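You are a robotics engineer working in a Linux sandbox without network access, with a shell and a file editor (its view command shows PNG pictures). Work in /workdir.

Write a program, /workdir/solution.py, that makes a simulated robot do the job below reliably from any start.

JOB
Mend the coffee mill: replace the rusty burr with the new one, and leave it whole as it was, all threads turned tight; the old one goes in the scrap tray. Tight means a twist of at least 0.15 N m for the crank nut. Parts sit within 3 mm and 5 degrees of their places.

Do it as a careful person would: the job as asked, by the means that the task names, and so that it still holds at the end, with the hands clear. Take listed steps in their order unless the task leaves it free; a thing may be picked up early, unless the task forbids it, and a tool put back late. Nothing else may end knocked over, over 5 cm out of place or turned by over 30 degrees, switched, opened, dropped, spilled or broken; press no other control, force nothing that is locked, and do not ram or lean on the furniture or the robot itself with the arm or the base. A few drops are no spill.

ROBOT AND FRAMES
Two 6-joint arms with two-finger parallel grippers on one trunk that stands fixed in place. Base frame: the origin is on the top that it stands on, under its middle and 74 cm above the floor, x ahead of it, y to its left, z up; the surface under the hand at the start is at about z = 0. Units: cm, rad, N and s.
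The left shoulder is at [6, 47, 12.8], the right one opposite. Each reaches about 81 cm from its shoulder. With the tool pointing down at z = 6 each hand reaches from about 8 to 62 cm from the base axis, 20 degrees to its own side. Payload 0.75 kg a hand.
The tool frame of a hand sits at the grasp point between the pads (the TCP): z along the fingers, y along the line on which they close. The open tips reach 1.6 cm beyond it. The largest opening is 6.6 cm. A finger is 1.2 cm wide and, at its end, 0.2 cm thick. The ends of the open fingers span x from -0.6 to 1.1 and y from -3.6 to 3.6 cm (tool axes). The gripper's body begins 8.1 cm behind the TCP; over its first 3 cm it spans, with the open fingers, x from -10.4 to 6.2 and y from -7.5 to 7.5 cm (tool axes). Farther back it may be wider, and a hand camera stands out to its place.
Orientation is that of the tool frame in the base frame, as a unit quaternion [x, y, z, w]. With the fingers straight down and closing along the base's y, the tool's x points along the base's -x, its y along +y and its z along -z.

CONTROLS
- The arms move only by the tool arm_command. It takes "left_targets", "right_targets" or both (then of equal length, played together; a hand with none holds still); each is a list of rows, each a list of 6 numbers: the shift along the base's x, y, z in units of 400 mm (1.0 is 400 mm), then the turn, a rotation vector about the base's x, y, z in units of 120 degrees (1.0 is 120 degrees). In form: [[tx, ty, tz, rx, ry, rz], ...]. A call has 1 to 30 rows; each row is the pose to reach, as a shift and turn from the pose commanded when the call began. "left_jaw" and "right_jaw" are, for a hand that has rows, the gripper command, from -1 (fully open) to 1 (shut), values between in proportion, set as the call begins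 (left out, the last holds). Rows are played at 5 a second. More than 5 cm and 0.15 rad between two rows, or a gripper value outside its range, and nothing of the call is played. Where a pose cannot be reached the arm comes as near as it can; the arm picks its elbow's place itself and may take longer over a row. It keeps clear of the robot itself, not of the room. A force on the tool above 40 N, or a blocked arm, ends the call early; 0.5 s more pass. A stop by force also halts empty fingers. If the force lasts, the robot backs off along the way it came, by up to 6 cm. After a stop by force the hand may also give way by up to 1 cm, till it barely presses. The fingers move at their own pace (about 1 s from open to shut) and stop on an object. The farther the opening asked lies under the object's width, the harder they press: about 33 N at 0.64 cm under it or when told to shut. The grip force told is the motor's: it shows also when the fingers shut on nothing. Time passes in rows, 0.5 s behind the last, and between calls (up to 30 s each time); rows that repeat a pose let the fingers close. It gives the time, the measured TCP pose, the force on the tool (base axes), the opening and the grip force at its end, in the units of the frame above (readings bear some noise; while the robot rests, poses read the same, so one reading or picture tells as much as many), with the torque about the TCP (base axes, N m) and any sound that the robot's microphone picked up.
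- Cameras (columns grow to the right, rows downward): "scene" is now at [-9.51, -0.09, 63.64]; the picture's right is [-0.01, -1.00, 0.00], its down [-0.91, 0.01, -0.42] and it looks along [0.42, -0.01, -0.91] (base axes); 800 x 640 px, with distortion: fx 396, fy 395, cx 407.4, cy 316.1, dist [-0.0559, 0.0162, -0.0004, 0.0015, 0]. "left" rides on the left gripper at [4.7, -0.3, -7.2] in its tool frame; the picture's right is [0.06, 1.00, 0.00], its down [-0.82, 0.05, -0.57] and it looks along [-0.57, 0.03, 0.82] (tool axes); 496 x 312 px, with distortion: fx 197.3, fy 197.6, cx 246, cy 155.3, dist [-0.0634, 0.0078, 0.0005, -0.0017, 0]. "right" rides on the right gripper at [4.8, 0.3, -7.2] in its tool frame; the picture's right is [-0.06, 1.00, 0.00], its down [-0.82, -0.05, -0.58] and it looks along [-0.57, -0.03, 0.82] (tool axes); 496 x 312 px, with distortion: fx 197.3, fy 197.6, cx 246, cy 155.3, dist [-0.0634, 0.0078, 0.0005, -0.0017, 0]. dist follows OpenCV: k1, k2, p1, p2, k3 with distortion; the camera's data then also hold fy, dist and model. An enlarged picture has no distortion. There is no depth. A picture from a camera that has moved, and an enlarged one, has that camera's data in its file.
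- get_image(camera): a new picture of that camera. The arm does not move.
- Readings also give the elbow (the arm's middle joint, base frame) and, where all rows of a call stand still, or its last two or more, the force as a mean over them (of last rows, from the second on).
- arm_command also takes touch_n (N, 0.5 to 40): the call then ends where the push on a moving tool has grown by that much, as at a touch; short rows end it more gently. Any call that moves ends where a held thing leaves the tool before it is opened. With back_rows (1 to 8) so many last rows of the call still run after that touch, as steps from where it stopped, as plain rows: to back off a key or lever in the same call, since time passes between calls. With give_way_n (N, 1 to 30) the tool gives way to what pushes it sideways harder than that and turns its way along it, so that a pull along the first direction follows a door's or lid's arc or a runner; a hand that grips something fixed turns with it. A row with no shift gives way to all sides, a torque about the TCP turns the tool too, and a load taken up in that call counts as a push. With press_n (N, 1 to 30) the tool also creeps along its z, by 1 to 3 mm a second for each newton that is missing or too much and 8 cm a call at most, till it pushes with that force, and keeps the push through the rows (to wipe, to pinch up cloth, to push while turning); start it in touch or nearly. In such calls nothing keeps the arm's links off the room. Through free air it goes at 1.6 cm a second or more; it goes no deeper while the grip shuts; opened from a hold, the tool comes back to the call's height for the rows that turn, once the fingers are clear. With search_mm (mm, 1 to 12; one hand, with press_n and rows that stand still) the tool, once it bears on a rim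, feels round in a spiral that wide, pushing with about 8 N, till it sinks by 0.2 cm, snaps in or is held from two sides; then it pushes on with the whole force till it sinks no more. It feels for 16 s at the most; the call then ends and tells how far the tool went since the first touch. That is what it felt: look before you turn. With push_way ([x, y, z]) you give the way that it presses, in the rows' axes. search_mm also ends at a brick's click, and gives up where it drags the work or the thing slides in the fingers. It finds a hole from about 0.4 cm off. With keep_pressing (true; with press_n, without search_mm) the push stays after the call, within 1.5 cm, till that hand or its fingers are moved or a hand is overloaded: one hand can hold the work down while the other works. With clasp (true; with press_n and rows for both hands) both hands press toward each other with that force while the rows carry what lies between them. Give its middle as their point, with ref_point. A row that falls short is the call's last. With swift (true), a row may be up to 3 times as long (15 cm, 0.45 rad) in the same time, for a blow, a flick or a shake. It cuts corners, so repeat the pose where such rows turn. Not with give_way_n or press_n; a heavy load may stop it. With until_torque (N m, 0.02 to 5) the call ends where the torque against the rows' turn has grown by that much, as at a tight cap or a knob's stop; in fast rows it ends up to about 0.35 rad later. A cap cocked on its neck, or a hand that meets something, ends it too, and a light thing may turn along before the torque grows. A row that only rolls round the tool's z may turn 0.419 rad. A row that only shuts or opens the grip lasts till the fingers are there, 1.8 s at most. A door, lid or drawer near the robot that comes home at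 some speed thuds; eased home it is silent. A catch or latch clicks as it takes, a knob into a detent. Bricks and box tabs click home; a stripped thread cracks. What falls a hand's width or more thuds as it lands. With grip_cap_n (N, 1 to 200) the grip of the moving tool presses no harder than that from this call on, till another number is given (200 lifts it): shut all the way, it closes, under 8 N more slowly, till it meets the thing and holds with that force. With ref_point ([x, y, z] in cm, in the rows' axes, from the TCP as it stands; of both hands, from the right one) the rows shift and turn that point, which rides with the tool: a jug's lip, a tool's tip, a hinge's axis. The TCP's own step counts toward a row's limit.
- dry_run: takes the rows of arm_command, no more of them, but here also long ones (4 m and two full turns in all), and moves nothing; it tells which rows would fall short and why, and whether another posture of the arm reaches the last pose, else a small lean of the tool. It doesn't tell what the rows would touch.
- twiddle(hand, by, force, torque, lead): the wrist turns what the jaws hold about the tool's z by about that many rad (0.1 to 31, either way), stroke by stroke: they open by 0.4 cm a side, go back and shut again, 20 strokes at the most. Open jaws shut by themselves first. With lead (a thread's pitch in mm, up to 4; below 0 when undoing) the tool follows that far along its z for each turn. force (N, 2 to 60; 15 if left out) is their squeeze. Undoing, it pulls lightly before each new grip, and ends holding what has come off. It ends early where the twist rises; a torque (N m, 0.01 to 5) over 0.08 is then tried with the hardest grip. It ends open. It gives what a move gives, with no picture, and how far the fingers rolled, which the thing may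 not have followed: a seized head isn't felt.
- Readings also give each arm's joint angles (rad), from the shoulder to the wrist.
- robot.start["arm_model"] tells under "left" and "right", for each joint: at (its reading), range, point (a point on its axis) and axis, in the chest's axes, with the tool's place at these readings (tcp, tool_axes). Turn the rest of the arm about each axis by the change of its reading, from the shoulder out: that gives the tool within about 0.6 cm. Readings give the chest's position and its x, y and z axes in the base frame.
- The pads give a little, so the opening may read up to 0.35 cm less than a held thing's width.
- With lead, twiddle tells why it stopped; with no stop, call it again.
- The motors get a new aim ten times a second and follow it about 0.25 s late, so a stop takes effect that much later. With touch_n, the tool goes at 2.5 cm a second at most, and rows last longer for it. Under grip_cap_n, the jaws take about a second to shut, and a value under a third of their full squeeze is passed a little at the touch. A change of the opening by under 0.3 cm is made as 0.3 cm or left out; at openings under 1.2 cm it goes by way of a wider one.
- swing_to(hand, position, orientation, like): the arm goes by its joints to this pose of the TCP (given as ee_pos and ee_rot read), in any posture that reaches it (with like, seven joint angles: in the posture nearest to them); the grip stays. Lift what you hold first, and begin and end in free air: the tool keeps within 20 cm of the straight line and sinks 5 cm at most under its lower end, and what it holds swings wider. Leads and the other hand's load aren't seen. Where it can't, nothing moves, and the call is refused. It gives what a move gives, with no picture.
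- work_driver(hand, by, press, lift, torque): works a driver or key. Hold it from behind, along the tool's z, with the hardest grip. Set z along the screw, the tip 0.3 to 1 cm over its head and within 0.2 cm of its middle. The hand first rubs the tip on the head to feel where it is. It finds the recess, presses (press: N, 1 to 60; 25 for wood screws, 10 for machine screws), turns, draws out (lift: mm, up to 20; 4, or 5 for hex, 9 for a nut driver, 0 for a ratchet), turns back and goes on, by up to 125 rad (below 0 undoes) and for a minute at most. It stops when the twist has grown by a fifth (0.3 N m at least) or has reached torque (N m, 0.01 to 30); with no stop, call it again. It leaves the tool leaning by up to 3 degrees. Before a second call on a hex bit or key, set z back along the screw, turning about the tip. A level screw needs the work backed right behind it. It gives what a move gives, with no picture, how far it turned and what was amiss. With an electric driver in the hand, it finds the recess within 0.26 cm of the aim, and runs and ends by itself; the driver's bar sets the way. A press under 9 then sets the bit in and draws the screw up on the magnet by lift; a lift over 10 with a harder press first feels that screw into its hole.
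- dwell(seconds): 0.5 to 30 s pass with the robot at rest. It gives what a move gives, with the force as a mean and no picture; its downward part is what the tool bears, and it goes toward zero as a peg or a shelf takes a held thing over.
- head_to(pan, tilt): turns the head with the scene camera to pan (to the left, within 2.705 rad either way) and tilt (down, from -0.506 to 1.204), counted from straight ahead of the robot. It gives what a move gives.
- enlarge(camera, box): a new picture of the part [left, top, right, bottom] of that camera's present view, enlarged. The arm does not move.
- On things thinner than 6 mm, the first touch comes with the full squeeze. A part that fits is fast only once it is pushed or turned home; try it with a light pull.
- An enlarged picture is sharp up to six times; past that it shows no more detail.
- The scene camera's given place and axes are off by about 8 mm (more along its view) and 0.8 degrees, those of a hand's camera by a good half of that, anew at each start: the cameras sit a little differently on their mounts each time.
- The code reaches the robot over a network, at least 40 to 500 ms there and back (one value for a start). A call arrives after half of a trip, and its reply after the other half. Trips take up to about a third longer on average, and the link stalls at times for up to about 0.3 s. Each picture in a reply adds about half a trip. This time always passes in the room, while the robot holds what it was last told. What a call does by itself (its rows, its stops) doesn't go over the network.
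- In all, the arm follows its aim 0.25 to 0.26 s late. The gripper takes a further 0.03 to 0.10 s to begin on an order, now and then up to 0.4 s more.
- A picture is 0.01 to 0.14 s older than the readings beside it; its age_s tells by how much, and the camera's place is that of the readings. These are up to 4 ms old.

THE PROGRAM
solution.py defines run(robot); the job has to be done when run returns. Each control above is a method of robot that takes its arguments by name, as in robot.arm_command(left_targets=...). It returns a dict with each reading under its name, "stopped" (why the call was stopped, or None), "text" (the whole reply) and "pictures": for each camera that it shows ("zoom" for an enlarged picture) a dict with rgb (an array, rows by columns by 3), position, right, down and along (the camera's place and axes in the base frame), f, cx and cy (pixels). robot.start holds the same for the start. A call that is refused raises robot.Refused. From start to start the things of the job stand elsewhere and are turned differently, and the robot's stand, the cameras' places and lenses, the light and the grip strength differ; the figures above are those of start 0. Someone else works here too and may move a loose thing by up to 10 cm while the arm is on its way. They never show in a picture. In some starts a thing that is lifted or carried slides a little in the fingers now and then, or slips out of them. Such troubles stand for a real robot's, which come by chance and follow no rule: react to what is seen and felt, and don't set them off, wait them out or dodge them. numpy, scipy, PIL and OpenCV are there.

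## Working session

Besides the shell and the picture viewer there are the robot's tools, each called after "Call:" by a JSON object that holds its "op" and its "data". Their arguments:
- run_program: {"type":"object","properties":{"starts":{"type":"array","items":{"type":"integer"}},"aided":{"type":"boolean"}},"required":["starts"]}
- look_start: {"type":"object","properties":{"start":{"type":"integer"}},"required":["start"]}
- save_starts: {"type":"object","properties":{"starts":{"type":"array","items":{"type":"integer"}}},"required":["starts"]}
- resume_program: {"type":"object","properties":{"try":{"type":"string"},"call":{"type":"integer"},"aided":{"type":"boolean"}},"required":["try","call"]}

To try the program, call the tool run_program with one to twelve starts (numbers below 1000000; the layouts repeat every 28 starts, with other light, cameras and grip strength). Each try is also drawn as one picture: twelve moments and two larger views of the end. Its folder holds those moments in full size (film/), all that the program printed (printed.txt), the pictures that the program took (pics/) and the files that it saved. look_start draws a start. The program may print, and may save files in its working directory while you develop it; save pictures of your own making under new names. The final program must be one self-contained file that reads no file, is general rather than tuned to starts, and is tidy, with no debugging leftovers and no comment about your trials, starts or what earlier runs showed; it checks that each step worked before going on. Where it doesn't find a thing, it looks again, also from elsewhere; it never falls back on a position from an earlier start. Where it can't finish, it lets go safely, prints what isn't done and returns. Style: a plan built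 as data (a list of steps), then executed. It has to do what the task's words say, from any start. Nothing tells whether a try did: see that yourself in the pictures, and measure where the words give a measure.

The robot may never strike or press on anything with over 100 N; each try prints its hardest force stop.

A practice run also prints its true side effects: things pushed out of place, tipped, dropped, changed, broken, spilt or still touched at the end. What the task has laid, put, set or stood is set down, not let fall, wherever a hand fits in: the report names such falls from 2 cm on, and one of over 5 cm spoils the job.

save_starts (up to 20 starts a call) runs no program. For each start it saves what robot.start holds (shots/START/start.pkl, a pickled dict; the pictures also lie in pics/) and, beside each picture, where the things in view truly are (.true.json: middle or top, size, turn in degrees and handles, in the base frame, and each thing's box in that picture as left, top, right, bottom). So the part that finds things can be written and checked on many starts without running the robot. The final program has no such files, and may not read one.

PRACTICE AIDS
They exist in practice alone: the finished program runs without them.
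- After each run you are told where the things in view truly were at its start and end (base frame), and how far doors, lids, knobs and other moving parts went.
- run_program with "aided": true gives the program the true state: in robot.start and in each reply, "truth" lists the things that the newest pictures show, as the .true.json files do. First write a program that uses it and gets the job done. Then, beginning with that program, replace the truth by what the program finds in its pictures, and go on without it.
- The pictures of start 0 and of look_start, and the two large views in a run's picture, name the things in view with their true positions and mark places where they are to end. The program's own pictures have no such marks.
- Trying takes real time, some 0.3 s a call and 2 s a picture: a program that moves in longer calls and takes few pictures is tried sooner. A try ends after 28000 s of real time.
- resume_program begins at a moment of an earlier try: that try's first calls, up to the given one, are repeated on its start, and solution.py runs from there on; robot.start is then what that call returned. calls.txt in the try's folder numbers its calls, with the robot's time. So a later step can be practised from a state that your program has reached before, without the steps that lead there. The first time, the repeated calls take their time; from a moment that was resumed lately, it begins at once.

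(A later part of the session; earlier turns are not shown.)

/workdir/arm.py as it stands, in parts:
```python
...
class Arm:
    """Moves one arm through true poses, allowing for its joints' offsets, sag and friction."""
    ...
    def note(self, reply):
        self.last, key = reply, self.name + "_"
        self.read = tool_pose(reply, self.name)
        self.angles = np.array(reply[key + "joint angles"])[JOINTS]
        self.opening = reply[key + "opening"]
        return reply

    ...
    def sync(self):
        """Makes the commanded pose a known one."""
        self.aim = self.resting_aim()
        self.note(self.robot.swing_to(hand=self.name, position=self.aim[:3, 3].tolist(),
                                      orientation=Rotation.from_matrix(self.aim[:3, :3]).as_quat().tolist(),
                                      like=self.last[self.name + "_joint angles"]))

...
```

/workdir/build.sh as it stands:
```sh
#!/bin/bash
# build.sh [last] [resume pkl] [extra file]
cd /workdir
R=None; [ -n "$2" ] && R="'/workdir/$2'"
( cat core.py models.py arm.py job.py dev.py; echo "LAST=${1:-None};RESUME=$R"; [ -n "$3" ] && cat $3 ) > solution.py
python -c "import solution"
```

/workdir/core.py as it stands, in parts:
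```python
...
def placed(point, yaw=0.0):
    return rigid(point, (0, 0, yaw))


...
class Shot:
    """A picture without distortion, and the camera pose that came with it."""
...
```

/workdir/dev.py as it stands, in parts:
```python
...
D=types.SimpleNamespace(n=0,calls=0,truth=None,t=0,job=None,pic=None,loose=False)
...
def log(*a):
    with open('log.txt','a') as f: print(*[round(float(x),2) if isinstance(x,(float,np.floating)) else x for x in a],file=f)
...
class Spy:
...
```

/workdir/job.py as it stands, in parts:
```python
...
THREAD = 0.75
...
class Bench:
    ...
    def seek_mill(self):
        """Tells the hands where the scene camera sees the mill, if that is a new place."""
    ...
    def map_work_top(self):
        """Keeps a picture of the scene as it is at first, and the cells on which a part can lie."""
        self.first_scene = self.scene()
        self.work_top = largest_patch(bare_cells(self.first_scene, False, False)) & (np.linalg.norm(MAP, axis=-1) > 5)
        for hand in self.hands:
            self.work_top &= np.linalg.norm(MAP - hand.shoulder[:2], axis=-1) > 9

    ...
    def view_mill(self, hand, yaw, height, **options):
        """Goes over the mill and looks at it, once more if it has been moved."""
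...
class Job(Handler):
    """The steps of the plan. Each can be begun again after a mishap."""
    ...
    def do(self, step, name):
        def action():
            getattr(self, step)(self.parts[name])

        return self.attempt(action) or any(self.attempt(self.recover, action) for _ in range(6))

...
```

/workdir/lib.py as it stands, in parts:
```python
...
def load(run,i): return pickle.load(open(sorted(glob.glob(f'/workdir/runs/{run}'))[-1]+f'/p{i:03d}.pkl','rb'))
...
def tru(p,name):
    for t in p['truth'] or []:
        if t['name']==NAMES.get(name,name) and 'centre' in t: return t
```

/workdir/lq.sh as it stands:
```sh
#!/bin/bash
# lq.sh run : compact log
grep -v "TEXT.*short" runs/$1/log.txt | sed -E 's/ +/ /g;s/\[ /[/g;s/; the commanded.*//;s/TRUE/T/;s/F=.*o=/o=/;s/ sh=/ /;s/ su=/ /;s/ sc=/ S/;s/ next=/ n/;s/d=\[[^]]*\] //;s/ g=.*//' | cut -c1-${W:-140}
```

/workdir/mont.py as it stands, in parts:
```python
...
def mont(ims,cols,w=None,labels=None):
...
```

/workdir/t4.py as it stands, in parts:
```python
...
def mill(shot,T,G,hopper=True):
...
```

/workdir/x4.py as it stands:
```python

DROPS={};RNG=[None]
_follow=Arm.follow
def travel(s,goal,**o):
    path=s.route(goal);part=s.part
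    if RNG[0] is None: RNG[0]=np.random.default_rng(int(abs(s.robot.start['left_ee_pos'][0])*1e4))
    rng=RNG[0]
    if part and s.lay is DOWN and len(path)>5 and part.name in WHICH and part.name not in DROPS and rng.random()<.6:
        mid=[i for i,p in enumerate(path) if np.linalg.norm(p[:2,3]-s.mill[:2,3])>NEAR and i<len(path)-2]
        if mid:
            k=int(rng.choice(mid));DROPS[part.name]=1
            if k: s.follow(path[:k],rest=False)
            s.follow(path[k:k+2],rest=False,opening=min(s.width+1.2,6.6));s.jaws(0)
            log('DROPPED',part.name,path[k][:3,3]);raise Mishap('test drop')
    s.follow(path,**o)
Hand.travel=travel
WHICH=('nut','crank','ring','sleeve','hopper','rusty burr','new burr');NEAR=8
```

View /workdir/v/a.png

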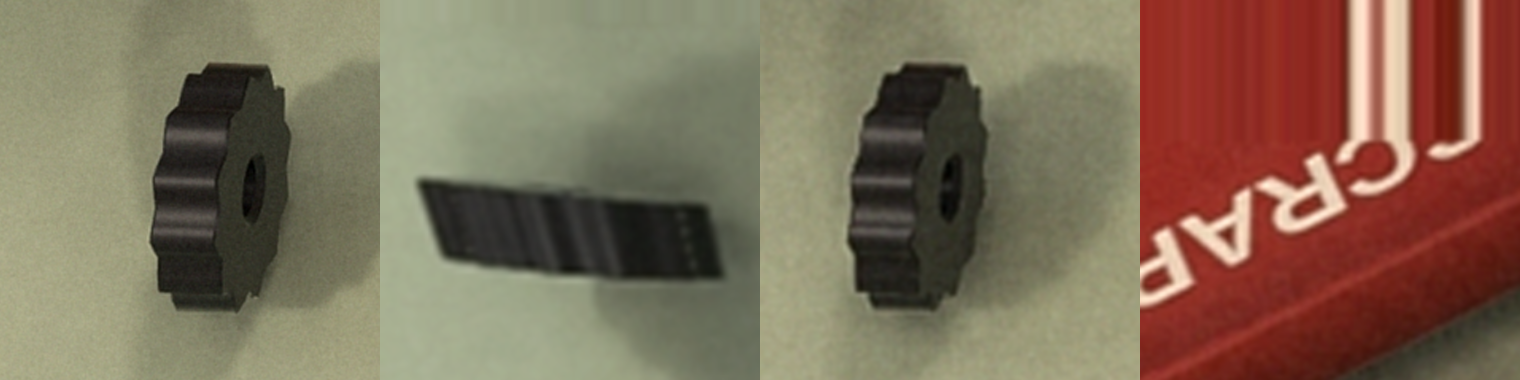

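```bash
cd /workdir && cat > x8.py <<'E'

import json
def _png(b):
    p=json.load(open(b+'.json'));p['rgb']=cv2.imread(b+'.png')[...,::-1].copy();return p
def run(robot):
    spy=Spy(robot);D.step='init';now=robot.start
    st=pickle.load(open('/workdir/shots/133/start.pkl','rb'))
    keep=Arm.sync;Arm.sync=lambda s:None;spy.start=st
    job=Job(spy);Arm.sync=keep;D.job=job
    try:
        for h in job.hands: h.note(now);h.sync()
        P=job.parts;job.stack=[P[n] for n in ('new burr','hopper','sleeve')];job.rise=THREAD
        job.seek_mill()
        sc=job.scene;job.scene=lambda:Shot(_png('/workdir/runs/046_start133/pics/007_scene'));job.map_work_top();del job.scene
        for yaw,height in ((0,25),(0,22),(1.5,23)): job.view_mill(job.worker,-job.worker.side*yaw,height,opening=6.6)
        off=job.worker.mill[:3,3]-(19.5,5,0)
        for n in ('crank','ring','new burr','hopper'): P[n].home_yaw=0.0
        P['crank'].place=placed(off+(22.7,21.3,0),np.radians(159-90));P['nut'].place=placed(off+(33.3,10.3,0))
        P['rusty burr'].place=placed(off+(28.6,34.1,.4));P['ring'].tumbled=True
        D.step='install ring';log('STEP ring',job.do('install','ring'))
    except Exception: log(traceback.format_exc())
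E
./build.sh 16 "" x8.py
```

```text
(no output)
```

Call:
{"op": "resume_program", "data": {"try": "046_start133", "call": 302, "aided": true}}

```text
start 133: the program ran to its end; ended at 575 s after 52 calls; force stops 0; side effects: none; picture: runs/048_start133/film.png
truly, at the start (base frame, cm): coffee mill middle [19.5, 5.0, 8.6], turned 90.0 degrees; new burr middle [26.7, -20.6, 1.9], turned -50.0 degrees; bean hopper middle [19.5, 5.0, 10.1], turned 90.0 degrees; setting ring middle [19.5, 5.0, 14.0], turned 90.0 degrees; mill crank middle [19.5, 7.2, 16.0], turned 90.0 degrees; crank nut middle [19.5, 5.0, 16.7], turned 90.0 degrees; rusty burr middle [19.5, 5.0, 8.8], turned 90.0 degrees; scrap tray top [28.0, 34.1, 0.4], turned 124.0 degrees; scrap tray middle [28.0, 34.1, 1.3], turned 124.0 degrees; spares tray middle [23.7, -22.9, 0.8], turned 99.0 degrees
truly, at the end (base frame, cm): coffee mill middle [19.5, 5.0, 8.6], turned 90.0 degrees; new burr middle [19.6, 5.0, 8.8], turned -59.0 degrees; bean hopper middle [19.6, 5.0, 10.1], turned 90.0 degrees; setting ring middle [19.6, 5.0, 14.0], turned 60.0 degrees; mill crank middle [20.7, 20.5, 1.5], turned 159.0 degrees; crank nut middle [33.3, 10.3, 0.9], turned -93.0 degrees; rusty burr middle [28.6, 34.1, 1.9], turned 91.0 degrees; scrap tray top [28.0, 34.1, 0.4], turned 124.0 degrees; spares tray middle [23.6, -22.9, 0.8], turned 99.0 degrees; scrap tray middle [28.0, 34.1, 1.3], turned 124.0 degrees; coffee mill leaflet middle [-21.8, 3.4, 13.3], turned 86.0 degrees
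```

```bash
cd /workdir; W=150 ./lq.sh 048_start133 | grep -v "mill l"
```

```text
 scene mill [19.35 6.32 0. ] -0.06
 new [(14.0, 20.0, 0.0589), (23.0, 18.0, 0.0018)]
 p6 s loose ring r6 0.64 S1.03 n0.36 (90, 0) [12.6 20.47 1.78] y-1 T [12.4, 19.1, 1.9] y-1 t90 z0.0
 choose left [12.75 19.97 3.72] [-0. 0.] 0.0 0.0 0.0
 p7 l loose ring r4 0.90 S1.37 n0.28 (90, 0) [12.13 19.37 2. ] y178 T [12.4, 19.1, 1.9] y-1 t90 z0.0
 choose left [12.17 20.47 2.68] [88.32 22.35] 1.2 1.2 0.15
 p8 l loose ring r2 0.67 S0.98 n0.26 (90, 0) [11.3 19.42 1.81] y178 T [12.4, 19.1, 1.9] y-1 t90 z0.0
 anew [-0.83 0.05 -0. ]
 at l c21 t=528 p=[11.35 20.58 2.75] err=[0.02 0.06 0.08 0.09 0.04 0.21] o=5.31
 shut l c22 t=530 p=[11.43 20.46 2.81] yaw=88 o=3.6
 choose left [12.02 18.75 1.86] [-45. 50.42] 14.99 14.99 14.99
 down l c28 t=541 p=[12.04 18.71 1.8 ] err=[0.01 -0.04 -0.06 -0.45 -0.26 -0.16] o=3.6
 choose left [12.44 18.54 3.72] [14.86 0. ] 0.13 0.13 0.13
 p10 l loose ring r4 0.86 S1.19 n0.61 up [12.84 17.98 -0.04] y-3 
 choose left [12.92 18.11 1.68] [56.95 0. ] 0.5 0.5 0.5
 p11 l loose ring r2 0.80 S1.15 n0.58 up [12.82 18. -0.06] y-3 
 anew [-0.02 0.02 -0.02]
 at l c38 t=557 p=[12.98 18.1 1.68] err=[0.08 -0.03 0.03 -0.2 0.01 -0.09] o=5.4
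 shut l c39 t=559 p=[12.93 18.08 1.69] yaw=57 o=3.69
 p12 held ring 0.74 77 [0.17 0.02 1.7 ] [0.5 -0.2 -120.1] T [13.0, 17.2, 3.5] y117 t180 z3.0
 p13 held ring 0.76 79 [0.18 0.02 1.69] [0.1 -0.1 -120.1] T [21.7, 5.0, 19.7] y60 t179 z19.2
 p15 held ring 0.75 78 [0.18 0.02 1.69] [-0. -0.2 -120.1] T [19.5, 5.1, 18.4] y60 t180 z17.9
 over l c46 t=567 p=[19.86 5.9 19.56] err=[0.02 0.02 0.05 0.01 -0.1 0.03] o=3.69
 p16 held ring 0.70 73 [0.18 0.01 1.69] [0. -0.1 -120.1] T [19.5, 5.0, 16.8] y60 t180 z16.2
 in l c48 t=570 p=[19.84 5.89 17.89] err=[0.01 0. -0.12 0.03 -0.01 -0.01] o=3.69
 foot [0.01 0. 16.22] [-0.01 -0.03]
 seat l c49 t=572 p=[19.79 5.87 15.13] err=[-0.04 -0.01 -0.01 -0.21 0.03 -0.08] o=3.69
 p17 see ring 0.73 81 [19.75 5.86 13.4 ] [0.1 -0. 0.5] T [19.6, 5.0, 14.0] y60 t180 z13.5
 sits -0.06 0.34
STEP ring True
```

```bash
cd /workdir && python - <<'E'
from lib import *
a=load('048_start133',12);b=cv2.imread('runs/046_start133/pics/333_zoom.png')
print(tru(a,'ring'))
c=load('048_start133',10);d=cv2.imread('runs/046_start133/pics/327_zoom.png')
g=lambda im:np.uint8(np.clip((im/255.)**.55*255,0,255))
cv2.imwrite('v/a.png',mont([g(b),g(a['rgb'][...,::-1]),g(d),g(c['rgb'][...,::-1])],2,700,['up','flipped','up','flipped']))
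E
```

```text
{'name': 'setting ring', 'centre': [13.0, 17.2, 3.5], 'size': [3.8, 3.8, 1.0], 'yaw': 117.0, 'tilt': 180, 'foot_top_z': [3.0, 4.1]}
```

View /workdir/v/a.png

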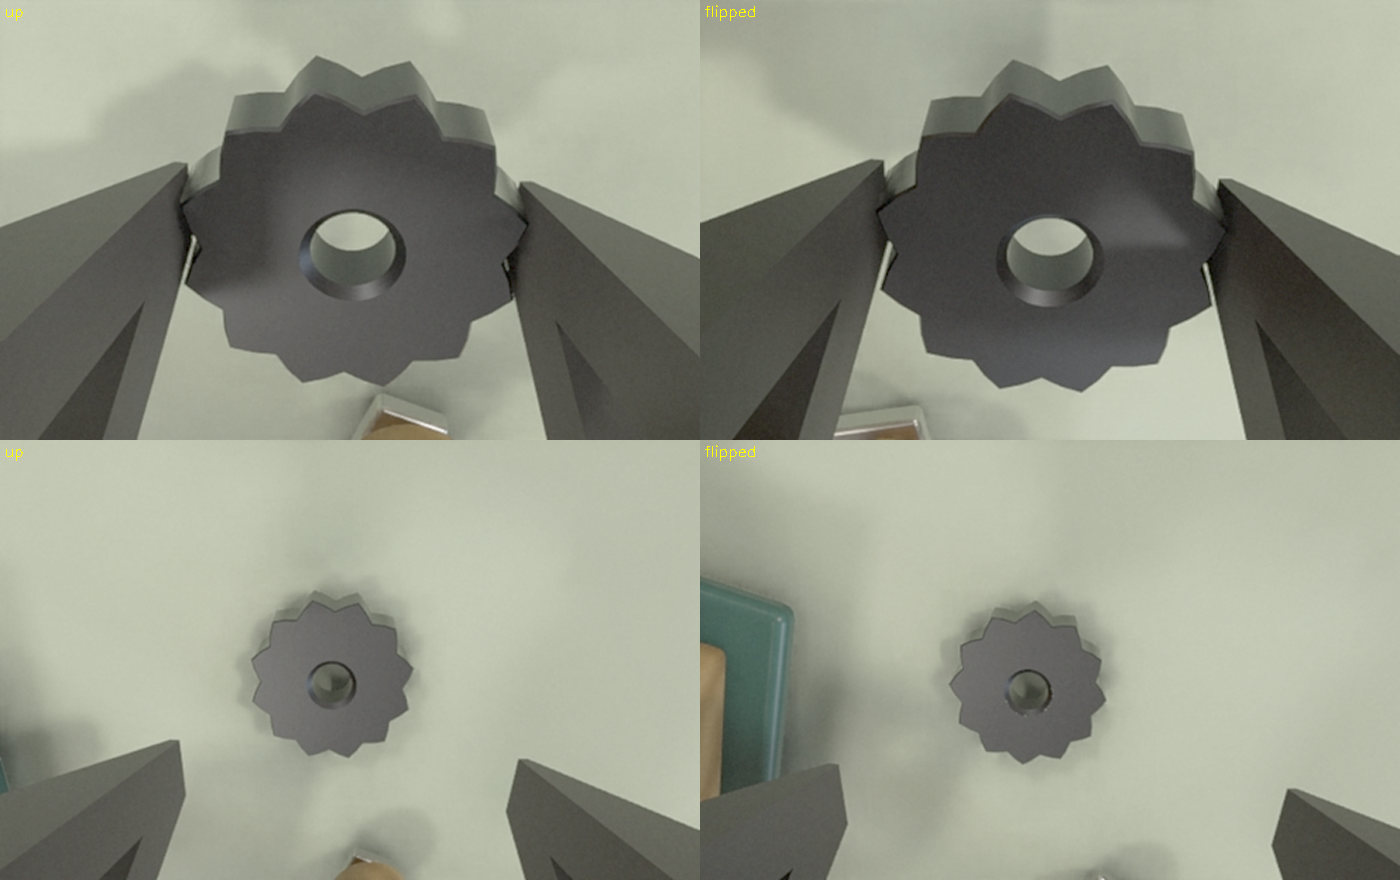

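```bash
cd /workdir && ./build.sh 14 "" x4.py
```

```text
(no output)
```

Call:
{"op": "run_program", "data": {"starts": [58,59,60,61,62,63], "aided": true}}

```text
start 58: the program ran to its end; ended at 736 s after 367 calls; force stops 0; side effects: none; picture: runs/049_start58/film.png
truly, at the start (base frame, cm): coffee mill middle [19.5, 5.0, 8.6], turned 90.0 degrees; new burr middle [37.1, -25.0, 1.9], turned 11.0 degrees; bean hopper middle [19.5, 5.0, 10.1], turned 90.0 degrees; setting ring middle [19.5, 5.0, 14.0], turned 90.0 degrees; mill crank middle [19.5, 7.2, 16.0], turned 90.0 degrees; crank nut middle [19.5, 5.0, 16.7], turned 90.0 degrees; rusty burr middle [19.5, 5.0, 8.8], turned 90.0 degrees; scrap tray top [23.8, 38.8, 0.4], turned 126.0 degrees; scrap tray middle [23.8, 38.8, 1.3], turned 126.0 degrees; spares tray middle [33.5, -22.4, 0.8], turned 87.0 degrees
truly, at the end (base frame, cm): 
mishap: test drop
mishap: test drop
mishap: the sleeve is out of reach
mishap: the sleeve is out of reach
mishap: the fingers missed the sleeve
mishap: the fingers missed the sleeve
mishap: the fingers missed the sleeve
mishap: the fingers missed the sleeve

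start 59: the program ran to its end; ended at 1850 s after 911 calls; force stops 0; side effects: none; picture: runs/049_start59/film.png
truly, at the start (base frame, cm): coffee mill middle [19.5, 5.0, 8.6], turned 90.0 degrees; new burr middle [36.1, -28.7, 1.5], turned 145.0 degrees; bean hopper middle [19.5, 5.0, 10.1], turned 90.0 degrees; setting ring middle [19.5, 5.0, 14.0], turned 90.0 degrees; mill crank middle [19.5, 7.2, 16.0], turned 90.0 degrees; crank nut middle [19.5, 5.0, 16.7], turned 90.0 degrees; rusty burr middle [19.5, 5.0, 8.8], turned 90.0 degrees; scrap tray top [23.4, 38.1, 0.4], turned 84.0 degrees; scrap tray middle [23.4, 38.1, 1.3], turned 84.0 degrees; spares tray middle [20.8, -26.8, 0.8], turned 74.0 degrees
truly, at the end (base frame, cm): coffee mill middle [19.5, 5.0, 8.6], turned 90.0 degrees; new burr middle [36.1, -28.7, 1.5], turned 145.0 degrees; bean hopper middle [19.5, 5.0, 10.1], turned 90.0 degrees; setting ring middle [19.5, 5.0, 14.0], turned 90.0 degrees; mill crank middle [20.5, 18.4, 1.5], turned 67.0 degrees; crank nut middle [32.0, 12.3, 0.9], turned 177.0 degrees; rusty burr middle [19.5, 5.0, 8.8], turned 90.0 degrees; scrap tray top [23.4, 38.1, 0.4], turned 84.0 degrees; scrap tray middle [23.4, 38.1, 1.3], turned 84.0 degrees; spares tray middle [20.8, -26.8, 0.8], turned 74.0 degrees
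mishap: test drop
mishap: the crank does not come to sit well in the fingers
mishap: the crank does not come to sit well in the fingers
mishap: the crank does not come to sit well in the fingers
mishap: the crank does not come to sit well in the fingers
mishap: the crank does not come to sit well in the fingers
mishap: the crank does not come to sit well in the fingers

start 60: the program ran to its end; ended at 643 s after 415 calls; force stops 8, the hardest at 70 N; side effects: none; picture: runs/049_start60/film.png
truly, at the start (base frame, cm): coffee mill middle [14.5, 5.0, 8.6], turned 90.0 degrees; new burr middle [21.5, -34.6, 1.9], turned -39.0 degrees; bean hopper middle [14.5, 5.0, 10.1], turned 90.0 degrees; setting ring middle [14.5, 5.0, 14.0], turned 90.0 degrees; mill crank middle [14.5, 7.2, 16.0], turned 90.0 degrees; crank nut middle [14.5, 5.0, 16.7], turned 90.0 degrees; rusty burr middle [14.5, 5.0, 8.8], turned 90.0 degrees; scrap tray top [29.6, 33.6, 0.4], turned 81.0 degrees; scrap tray middle [29.6, 33.6, 1.3], turned 81.0 degrees; spares tray middle [19.8, -30.1, 0.8], turned 83.0 degrees
truly, at the end (base frame, cm): coffee mill middle [14.5, 5.0, 8.6], turned 90.0 degrees; new burr middle [25.5, -11.9, 1.5], turned -23.0 degrees; bean hopper middle [32.7, 17.5, 2.8], turned 90.0 degrees; spacer sleeve middle [9.5, 19.4, 0.9], turned -23.0 degrees; mill crank middle [15.6, 20.8, 1.5], turned 157.0 degrees; crank nut middle [27.7, 11.3, 0.9], turned -158.0 degrees; scrap tray top [29.6, 33.6, 0.4], turned 81.0 degrees; spares tray middle [19.8, -30.2, 0.8], turned 83.0 degrees; coffee mill leaflet middle [-20.7, -3.1, 13.3], turned 81.0 degrees; scrap tray middle [29.6, 33.6, 1.3], turned 81.0 degrees
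mishap: test drop
mishap: stopped in row 9 (left hand): the held thing left the tool; the commanded pose is now the measured one
mishap: test drop
mishap: test drop
mishap: test drop
mishap: stopped in row 21 (left hand): the force on the tool passed its limit at 66 N (the readings are from after the stop); the commanded pose is now the measured one
mishap: stopped in row 22 (left hand): the force on the tool passed its limit at 70 N (the readings are from after the stop); the commanded pose is now the measured one
mishap: stopped in row 3 (left hand): the force on the tool passed its limit at 48 N (the readings are from after the stop); the commanded pose is now the measured one
mishap: stopped in row 3 (left hand): the force on the tool passed its limit at 49 N (the readings are from after the stop); the commanded pose is now the measured one
mishap: stopped in row 3 (left hand): the force on the tool passed its limit at 64 N (the readings are from after the stop); the commanded pose is now the measured one
mishap: stopped in row 3 (left hand): the force on the tool passed its limit at 54 N (the readings are from after the stop); the commanded pose is now the measured one
mishap: stopped in row 3 (left hand): the force on the tool passed its limit at 50 N (the readings are from after the stop); the commanded pose is now the measured one
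mishap: stopped in row 3 (left hand): the force on the tool passed its limit at 44 N (the readings are from after the stop); the commanded pose is now the measured one

start 61: the program ran to its end; ended at 967 s after 521 calls; force stops 0; side effects: burr hopper was dropped, not set down; burr new was dropped, not set down; burr nut was dropped, not set down; burr worn was dropped, not set down; picture: runs/049_start61/film.png
truly, at the start (base frame, cm): coffee mill middle [19.5, 0.0, 8.6], turned 90.0 degrees; new burr middle [35.2, -36.5, 1.5], turned 168.0 degrees; bean hopper middle [19.5, 0.0, 10.1], turned 90.0 degrees; setting ring middle [19.5, 0.0, 14.0], turned 90.0 degrees; mill crank middle [19.5, 2.2, 16.0], turned 90.0 degrees; crank nut middle [19.5, 0.0, 16.7], turned 90.0 degrees; rusty burr middle [19.5, 0.0, 8.8], turned 90.0 degrees; scrap tray top [24.3, 35.3, 0.4], turned 104.0 degrees; scrap tray middle [24.3, 35.3, 1.3], turned 104.0 degrees; spares tray middle [24.0, -28.7, 0.8], turned 89.0 degrees
truly, at the end (base frame, cm): coffee mill middle [19.5, 0.0, 8.6], turned 90.0 degrees; new burr middle [35.9, -36.3, 1.5], turned 144.0 degrees; bean hopper middle [33.5, -3.8, 2.8], turned -24.0 degrees; spacer sleeve middle [34.3, -11.0, 0.9], turned 68.0 degrees; setting ring middle [12.1, -19.8, 0.5], turned 99.0 degrees; mill crank middle [27.1, -13.3, 1.5], turned 19.0 degrees; crank nut middle [19.2, -14.8, 0.9], turned 97.0 degrees; rusty burr middle [23.8, 35.0, 1.9], turned 90.0 degrees; scrap tray top [24.3, 35.3, 0.4], turned 104.0 degrees; scrap tray middle [24.3, 35.3, 1.3], turned 104.0 degrees; spares tray middle [23.9, -29.2, 0.8], turned 88.0 degrees
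mishap: test drop
mishap: test drop
mishap: test drop
mishap: test drop
mishap: test drop
mishap: the fingers missed the new burr
mishap: the fingers do not get round the new burr
mishap: the fingers missed the new burr
mishap: the fingers missed the new burr
mishap: the fingers missed the new burr
mishap: the fingers missed the new burr

start 62: the program ran to its end; ended at 1159 s after 575 calls; force stops 0; side effects: none; picture: runs/049_start62/film.png
truly, at the start (base frame, cm): coffee mill middle [14.5, -5.0, 8.6], turned 90.0 degrees; new burr middle [24.7, -33.9, 1.9], turned -116.0 degrees; bean hopper middle [14.5, -5.0, 10.1], turned 90.0 degrees; setting ring middle [14.5, -5.0, 14.0], turned 90.0 degrees; mill crank middle [14.5, -2.8, 16.0], turned 90.0 degrees; crank nut middle [14.5, -5.0, 16.7], turned 90.0 degrees; rusty burr middle [14.5, -5.0, 8.8], turned 90.0 degrees; scrap tray top [15.3, 25.5, 0.4], turned 86.0 degrees; scrap tray middle [15.3, 25.5, 1.3], turned 86.0 degrees; spares tray middle [26.9, -37.0, 0.8], turned 116.0 degrees
truly, at the end (base frame, cm): coffee mill middle [14.5, -5.0, 8.6], turned 90.0 degrees; new burr middle [14.5, -4.9, 8.8], turned -120.0 degrees; bean hopper middle [14.5, -5.0, 10.1], turned 90.0 degrees; setting ring middle [14.5, -5.0, 14.0], turned 90.0 degrees; mill crank middle [14.4, -2.7, 15.9], turned 94.0 degrees; crank nut middle [14.5, -5.0, 17.5], turned -158.0 degrees; rusty burr middle [15.1, 25.5, 1.9], turned 90.0 degrees; scrap tray top [15.3, 25.5, 0.4], turned 86.0 degrees; scrap tray middle [15.3, 25.5, 1.3], turned 86.0 degrees; coffee mill leaflet middle [-20.3, -2.5, 13.3], turned 77.0 degrees; spares tray middle [27.0, -37.0, 0.8], turned 116.0 degrees
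mishap: test drop
mishap: test drop
mishap: test drop
mishap: test drop

start 63: the program ran to its end; ended at 820 s after 521 calls; force stops 0; side effects: burr worn was dropped, not set down; burr setter was dropped, not set down; burr crank was dropped, not set down; burr nut was dropped, not set down; picture: runs/049_start63/film.png
truly, at the start (base frame, cm): coffee mill middle [19.5, 5.0, 8.6], turned 90.0 degrees; new burr middle [27.2, -31.0, 1.9], turned -1.0 degrees; bean hopper middle [19.5, 5.0, 10.1], turned 90.0 degrees; setting ring middle [19.5, 5.0, 14.0], turned 90.0 degrees; mill crank middle [19.5, 7.2, 16.0], turned 90.0 degrees; crank nut middle [19.5, 5.0, 16.7], turned 90.0 degrees; rusty burr middle [19.5, 5.0, 8.8], turned 90.0 degrees; scrap tray top [18.9, 33.6, 0.4], turned 118.0 degrees; scrap tray middle [18.9, 33.6, 1.3], turned 118.0 degrees; spares tray middle [30.2, -28.0, 0.8], turned 88.0 degrees
truly, at the end (base frame, cm): coffee mill middle [19.5, 5.0, 8.6], turned 90.0 degrees; new burr middle [19.5, 4.9, 8.8], turned 0.0 degrees; bean hopper middle [19.5, 5.0, 10.1], turned 90.0 degrees; setting ring middle [19.5, 4.9, 14.0], turned 90.0 degrees; mill crank middle [19.4, 7.3, 15.9], turned 93.0 degrees; crank nut middle [19.5, 5.0, 17.5], turned 69.0 degrees; rusty burr middle [15.8, 33.5, 1.7], turned -170.0 degrees; scrap tray top [18.9, 33.7, 0.4], turned 118.0 degrees; spares tray middle [30.2, -27.9, 0.8], turned 88.0 degrees; scrap tray middle [18.9, 33.7, 1.3], turned 118.0 degrees; coffee mill leaflet middle [-17.9, 13.6, 13.3], turned 88.0 degrees
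mishap: test drop
mishap: test drop
mishap: test drop
mishap: test drop
mishap: test drop
mishap: test drop
```

```bash
cd /workdir; W=150 ./lq.sh 049_start60 | grep -n "DROPPED\|STEP" | tail -8; W=150 ./lq.sh 049_start60 | awk '/^STEP 8/,/^END/' | head -48
```

```text
102:STEP 4 park ring call=168 t=282 pics=42
123:DROPPED ring [10.52 16.34 20.73]
147:STEP 5 park sleeve call=240 t=389 pics=58
155:DROPPED sleeve [9.33 19.99 12.72]
186:STEP 6 park hopper call=317 t=504 pics=75
196:STEP 7 scrap rusty burr call=334 t=530 pics=80
208:STEP 8 install new burr call=354 t=564 pics=86
217:DROPPED new burr [26.23 -8.65 10.57]
STEP 8 install new burr call=354 t=564 pics=86
 choose none left 96
 choose right [21.96 -34.41 3.75] [-9.51 0. ] 0.08 0.08 0.08
 p87 r loose new burr r3 0.86 S0.88 up [21.83 -34.41 0.28] y-10 T [21.5, -34.6, 1.9] y-39 t0 z0.4
 choose right [21.98 -34.43 4.03] [-9.62 0. ] 0.08 0.08 0.08
 at r c363 t=577 p=[21.98 -34.4 3.98] err=[0. 0.03 -0.05 0.25 -0.22 0.13] o=3.41
 shut r c364 t=579 p=[21.97 -34.41 3.97] yaw=-9 o=1.64
 p88 held new burr 0.78 118 [0.13 0.01 3.54] [-0.7 0.1 174.1] T [21.4, -34.8, 4.7] y-33 t0 z3.2
 choose right [27.69 -0.01 3.55] [-0. 0.72] 15.15 15.15 15.15
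DROPPED new burr [26.23 -8.65 10.57]
 MISHAP test drop
 scene mill [14.77 5.36 0. ] 0.33
 new [(26.0, -12.0, 0.1056)]
 p92 s loose new burr r6 0.80 S0.93 n0.47 up [25.54 -11.87 -0.54] y8 T [25.5, -11.9, 1.5] y-23 t0 z0.0
 choose left [25.3 -11.78 5.73] [-22.3 22.92] 3.79 3.79 0.07
 MISHAP stopped in row 21 (left hand): the force on the tool passed its limit at 66 N (the readings are from after the stop)
 scene mill [14.78 5.36 0. ] 0.33
 choose left [25.3 -11.78 5.73] [-22.3 22.92] 3.79 3.79 0.07
 MISHAP stopped in row 22 (left hand): the force on the tool passed its limit at 70 N (the readings are from after the stop)
 MISHAP stopped in row 3 (left hand): the force on the tool passed its limit at 48 N (the readings are from after the stop)
 MISHAP stopped in row 3 (left hand): the force on the tool passed its limit at 49 N (the readings are from after the stop)
 MISHAP stopped in row 3 (left hand): the force on the tool passed its limit at 64 N (the readings are from after the stop)
 MISHAP stopped in row 3 (left hand): the force on the tool passed its limit at 54 N (the readings are from after the stop)
GAVE UP
 MISHAP stopped in row 3 (left hand): the force on the tool passed its limit at 50 N (the readings are from after the stop)
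 MISHAP stopped in row 3 (left hand): the force on the tool passed its limit at 44 N (the readings are from after the stop)
END call=415 t=643 pics=93 [-0.17 0.1 -0.03 -2.24 2.06 -0.83] [-0.02 -0.09 -0.32 1.69 -0.79 -1.49]
```

View /workdir/runs/049_start60/film.png

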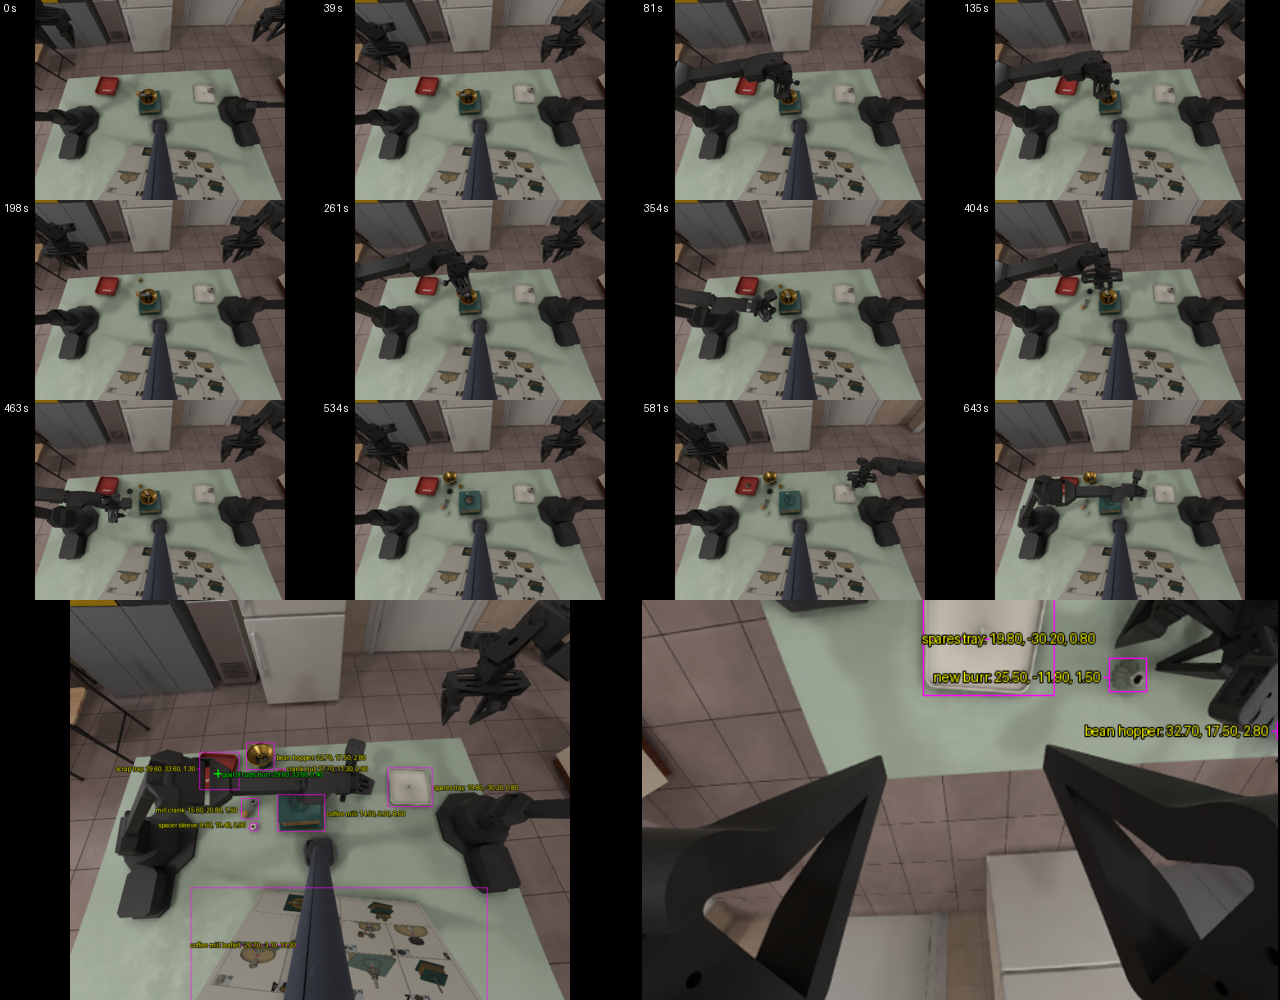

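```bash
cd /workdir && ls && wc -l core.py models.py arm.py job.py dev.py && cat build.sh lq.sh x4.py && ./lq.sh 049_start58 | tail -80
```

```text
arm.py
build.sh
cal1.pkl
cand_043.py
cand_045.py
cand_046.py
core.py
dbg.py
dev.py
dev0.py
dev1.py
dev2.py
ed.py
final.py
good_033.py
good_045.py
good_046.py
head.py
job.py
job_roll.py
kin.py
layouts.txt
lg.sh
lib.py
lq.sh
models.py
mont.py
old
old2
pics
pm.py
rect.py
runs
shots
sol.py
solution.py
start0
t1.py
t10.py
t11.py
t12.py
t13.py
t14.py
t15.py
t16.py
t17.py
t18.py
t19.py
t2.py
t20.py
t21.py
t22.py
t23.py
t24.py
t25.py
t26.py
t27.py
t28.py
t29.py
t3.py
t30.py
t31.py
t32.py
t33.py
t34.py
t35.py
t36.py
t37.py
t38.py
t39.py
t4.py
t40.py
t41.py
t42.py
t43.py
t44.py
t45.py
t46.py
t47.py
t48.py
t49.py
t5.py
t50.py
t51.pkl
t51.py
t52.py
t6.py
t7.py
t8.py
t9.py
v
x1.py
x2.py
x3.py
x4.py
x5.py
x6.py
x7.py
x8.py
  339 core.py
  480 models.py
  264 arm.py
  817 job.py
   82 dev.py
 1982 total
#!/bin/bash
# build.sh [last] [resume pkl] [extra file]
cd /workdir
R=None; [ -n "$2" ] && R="'/workdir/$2'"
( cat core.py models.py arm.py job.py dev.py; echo "LAST=${1:-None};RESUME=$R"; [ -n "$3" ] && cat $3 ) > solution.py
python -c "import solution"
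#!/bin/bash
# lq.sh run : compact log
grep -v "TEXT.*short" runs/$1/log.txt | sed -E 's/ +/ /g;s/\[ /[/g;s/; the commanded.*//;s/TRUE/T/;s/F=.*o=/o=/;s/ sh=/ /;s/ su=/ /;s/ sc=/ S/;s/ next=/ n/;s/d=\[[^]]*\] //;s/ g=.*//' | cut -c1-${W:-140}

DROPS={};RNG=[None]
_follow=Arm.follow
def travel(s,goal,**o):
    path=s.route(goal);part=s.part
    if RNG[0] is None: RNG[0]=np.random.default_rng(int(abs(s.robot.start['left_ee_pos'][0])*1e4))
    rng=RNG[0]
    if part and s.lay is DOWN and len(path)>5 and part.name in WHICH and part.name not in DROPS and rng.random()<.6:
        mid=[i for i,p in enumerate(path) if np.linalg.norm(p[:2,3]-s.mill[:2,3])>NEAR and i<len(path)-2]
        if mid:
            k=int(rng.choice(mid));DROPS[part.name]=1
            if k: s.follow(path[:k],rest=False)
            s.follow(path[k:k+2],rest=False,opening=min(s.width+1.2,6.6));s.jaws(0)
            log('DROPPED',part.name,path[k][:3,3]);raise Mishap('test drop')
    s.follow(path,**o)
Hand.travel=travel
WHICH=('nut','crank','ring','sleeve','hopper','rusty burr','new burr');NEAR=8
 p74 s loose sleeve r5 0.12 S0.13 n0.11 up [44.07 -50. -0.01] y0 
 p75 s loose sleeve r15 0.47 S0.50 n0.45 (90, 0) [34.79 -27.15 0.93] y136 
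 p76 s loose sleeve r15 0.48 S0.50 n0.45 (90, 0) [47.13 -4.51 0.91] y-1 
 p77 s loose sleeve r15 0.45 S0.48 n0.30 (90, 0) [47.55 12.42 0.93] y-1 
 p78 s loose sleeve r15 0.32 S0.39 n0.36 up [19.59 37.2 -0.01] y-0 
 p79 s loose sleeve r15 0.36 S0.29 n0.24 (90, 0) [16.96 -55.6 0.93] y-90 
 p80 s loose sleeve r15 0.63 S0.60 n0.39 (90, 0) [-0.73 1.4 0.91] y4 
 p81 s loose sleeve r15 0.57 S0.45 n0.44 (90, 0) [0.27 1.42 0.91] y180 
 p82 s loose sleeve r15 0.40 S0.45 n0.42 (90, 0) [22.12 37.13 0.92] y-30 
 p83 l loose sleeve r13 0.24 S0.24 n0.20 (90, 0) [27.77 1.41 0.87] y54 
 p84 l loose sleeve r13 0.42 S0.43 n0.29 (90, 0) [18.85 12.83 0.9 ] y0 
 p85 r loose sleeve r13 0.63 S0.63 n0.36 (90, 0) [28.93 1.1 0.89] y-94 
 p86 r loose sleeve r13 0.44 S0.51 n0.50 up [28.16 -16.85 -0.02] y0 
 p87 mill l 0.82 167 at=[19.03 4.74 -0. ] -0.6 
 p88 l loose sleeve r6 0.21 S0.37 n0.26 up [13.34 0.22 7.34] y-0 
 p89 mill l 0.75 154 at=[19.08 4.77 0.01] -0.6 
 p90 l loose sleeve r6 0.39 S0.81 n0.55 up [14.31 0.66 7.23] y0 
 choose right [14.06 0.66 11.3 ] [0. 22.92] 3.6 3.6 0.26
 p91 r loose sleeve r4 0.61 S0.61 n0.26 (90, 0) [11.58 -0.01 8.19] y171 
 p92 r loose sleeve r14 0.48 S0.75 n0.64 (90, 0) [23.01 12.84 8.15] y-148 
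 choose none right 89
 MISHAP the sleeve is out of reach
 scene mill [19.51 3.67 0. ] -0.54
 new [(43.0, -54.0, 0.0043)]
 p95 s loose sleeve r5 0.15 S0.14 up [44.11 -49.95 -0.03] y0 
 p96 s loose sleeve r15 0.51 S0.55 n0.49 (90, 0) [25.5 -28.56 0.91] y132 
 p97 s loose sleeve r15 0.35 S0.44 n0.42 (90, 0) [28.02 -15.92 0.87] y-9 
 p98 s loose sleeve r15 0.36 S0.46 n0.28 (90, 0) [45.37 27.78 0.87] y-1 
 p99 s loose sleeve r15 0.33 S0.38 n0.37 up [20.12 36.21 -0.01] y-0 
 p100 s loose sleeve r15 0.38 S0.31 n0.23 (90, 0) [16.98 -55.6 0.94] y-90 
 p101 s loose sleeve r15 0.62 S0.58 n0.37 (90, 0) [-0.64 1.4 0.92] y4 
 p102 s loose sleeve r15 0.35 S0.44 n0.40 up [-0.47 4.3 -0.02] y0 
 p103 s loose sleeve r15 0.40 S0.44 n0.43 (90, 0) [22.13 37.12 0.92] y-30 
 p104 l loose sleeve r13 0.42 S0.42 n0.21 (90, 0) [28.27 2.57 0.87] y88 
 p105 l loose sleeve r13 0.35 S0.35 n0.27 (90, 0) [15.72 13.01 0.91] y7 
 p106 r loose sleeve r13 0.68 S0.68 n0.35 (90, 0) [28.91 1.76 0.91] y-95 
 p107 r loose sleeve r13 0.43 S0.58 n0.52 (90, 0) [29.35 -17.79 0.85] y-173 
 p108 mill l 0.83 169 at=[19.05 4.78 -0.01] -0.7 
 p109 l loose sleeve r6 0.21 S0.37 n0.21 up [13.36 0.25 7.27] y-0 
 p110 mill l 0.78 160 at=[19.09 4.77 0.01] -0.7 
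 p111 l loose sleeve r6 0.40 S0.81 up [14.28 0.67 7.25] y-0 
 choose left [14.41 0.74 11.32] [30. 0.] 0.26 0.26 0.26
 p112 l loose sleeve r4 0.47 S0.73 n0.43 (90, 0) [12.61 -1.68 8.18] y179 
 choose left [12.77 -0.78 11.32] [0. 0.] 0.0 0.0 0.0
 p113 l loose sleeve r4 0.46 S0.63 n0.33 (90, 0) [10.82 -0.49 8.04] y88 
 p114 l loose sleeve r14 0.50 S0.75 n0.61 (90, 0) [12.21 -1.43 8.16] y179 
 choose left [12.37 -0.53 11.32] [-0. 0.] 0.0 0.0 0.0
 p115 l loose sleeve r4 0.62 S0.77 n0.34 (90, 0) [11.79 0.47 8.03] y-1 
 choose left [11.75 -0.88 8.82] [-91.46 10.31] 2.26 5.28 1.15
 p116 l loose sleeve r2 0.35 S0.51 n0.35 (90, 0) [13.87 -0.19 8.16] y-111 
 at l c314 t=626 p=[11.69 -0.97 8.9 ] err=[-0.06 -0.08 0.09 -0.17 -0.05 -0.21] o=3.38
 shut l c315 t=628 p=[11.72 -0.96 8.9 ] yaw=-92 o=0.0
 MISHAP the fingers missed the sleeve
 scene mill [19.52 3.66 0. ] -0.55
 choose left [11.91 -0.43 11.32] [-0. 0.] 0.0 0.0 0.0
 p118 l loose sleeve r4 0.68 S0.80 n0.34 (90, 0) [11.63 -1.23 8.19] y179 
 choose left [11.42 -0.54 9.04] [-135.67 0. ] 6.27 6.27 6.27
 p119 l loose sleeve r2 0.34 S0.32 (90, 0) [8.44 1.51 8.11] y43 
 at l c330 t=659 p=[11.44 -0.53 8.99] err=[0.02 0.01 -0.04 0.13 -0.09 -0.05] o=4.1
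 shut l c331 t=661 p=[11.42 -0.55 9. ] yaw=-136 o=0.0
 MISHAP the fingers missed the sleeve
 scene mill [19.52 3.67 0. ] -0.58
 choose left [11.79 -0.33 11.32] [0. 0.] 0.0 0.0 0.0
 p121 l loose sleeve r4 0.67 S0.82 n0.32 (90, 0) [11.58 -1.19 8.26] y179 
 choose left [11.38 -0.5 9.11] [-136.09 0. ] 6.27 6.27 6.27
 p122 l loose sleeve r2 0.32 S0.31 (90, 0) [9.98 0.27 8.13] y-138 
 at l c345 t=691 p=[11.34 -0.47 9.01] err=[-0.04 0.04 -0.1 0.29 0.1 -0.03] o=4.1
 shut l c346 t=692 p=[11.35 -0.52 9.02] yaw=-136 o=0.0
 MISHAP the fingers missed the sleeve
 scene mill [19.51 3.66 0. ] -0.55
 choose left [11.75 -0.29 11.32] [0. 0.] 0.0 0.0 0.0
 p124 l loose sleeve r4 0.69 S0.84 n0.34 (90, 0) [11.62 -1.21 8.28] y179 
 choose left [11.42 -0.52 9.12] [-135.89 0. ] 6.27 6.27 6.27
 p125 l loose sleeve r2 0.34 S0.33 (90, 0) [9.76 0.1 8.12] y-138 
 at l c360 t=722 p=[11.38 -0.38 9.08] err=[-0.03 0.14 -0.04 0.27 -0.16 -0.19] o=4.1
 shut l c361 t=724 p=[11.37 -0.41 9.11] yaw=-136 o=0.0
 MISHAP the fingers missed the sleeve
GAVE UP
 scene mill [19.52 3.66 0. ] -0.5
END call=367 t=736 pics=126 [-0.3 -0.26 0.62 1.94 0.04 0.15] [-0.37 -0.22 -0.06 1.65 -0.89 0.34]
```

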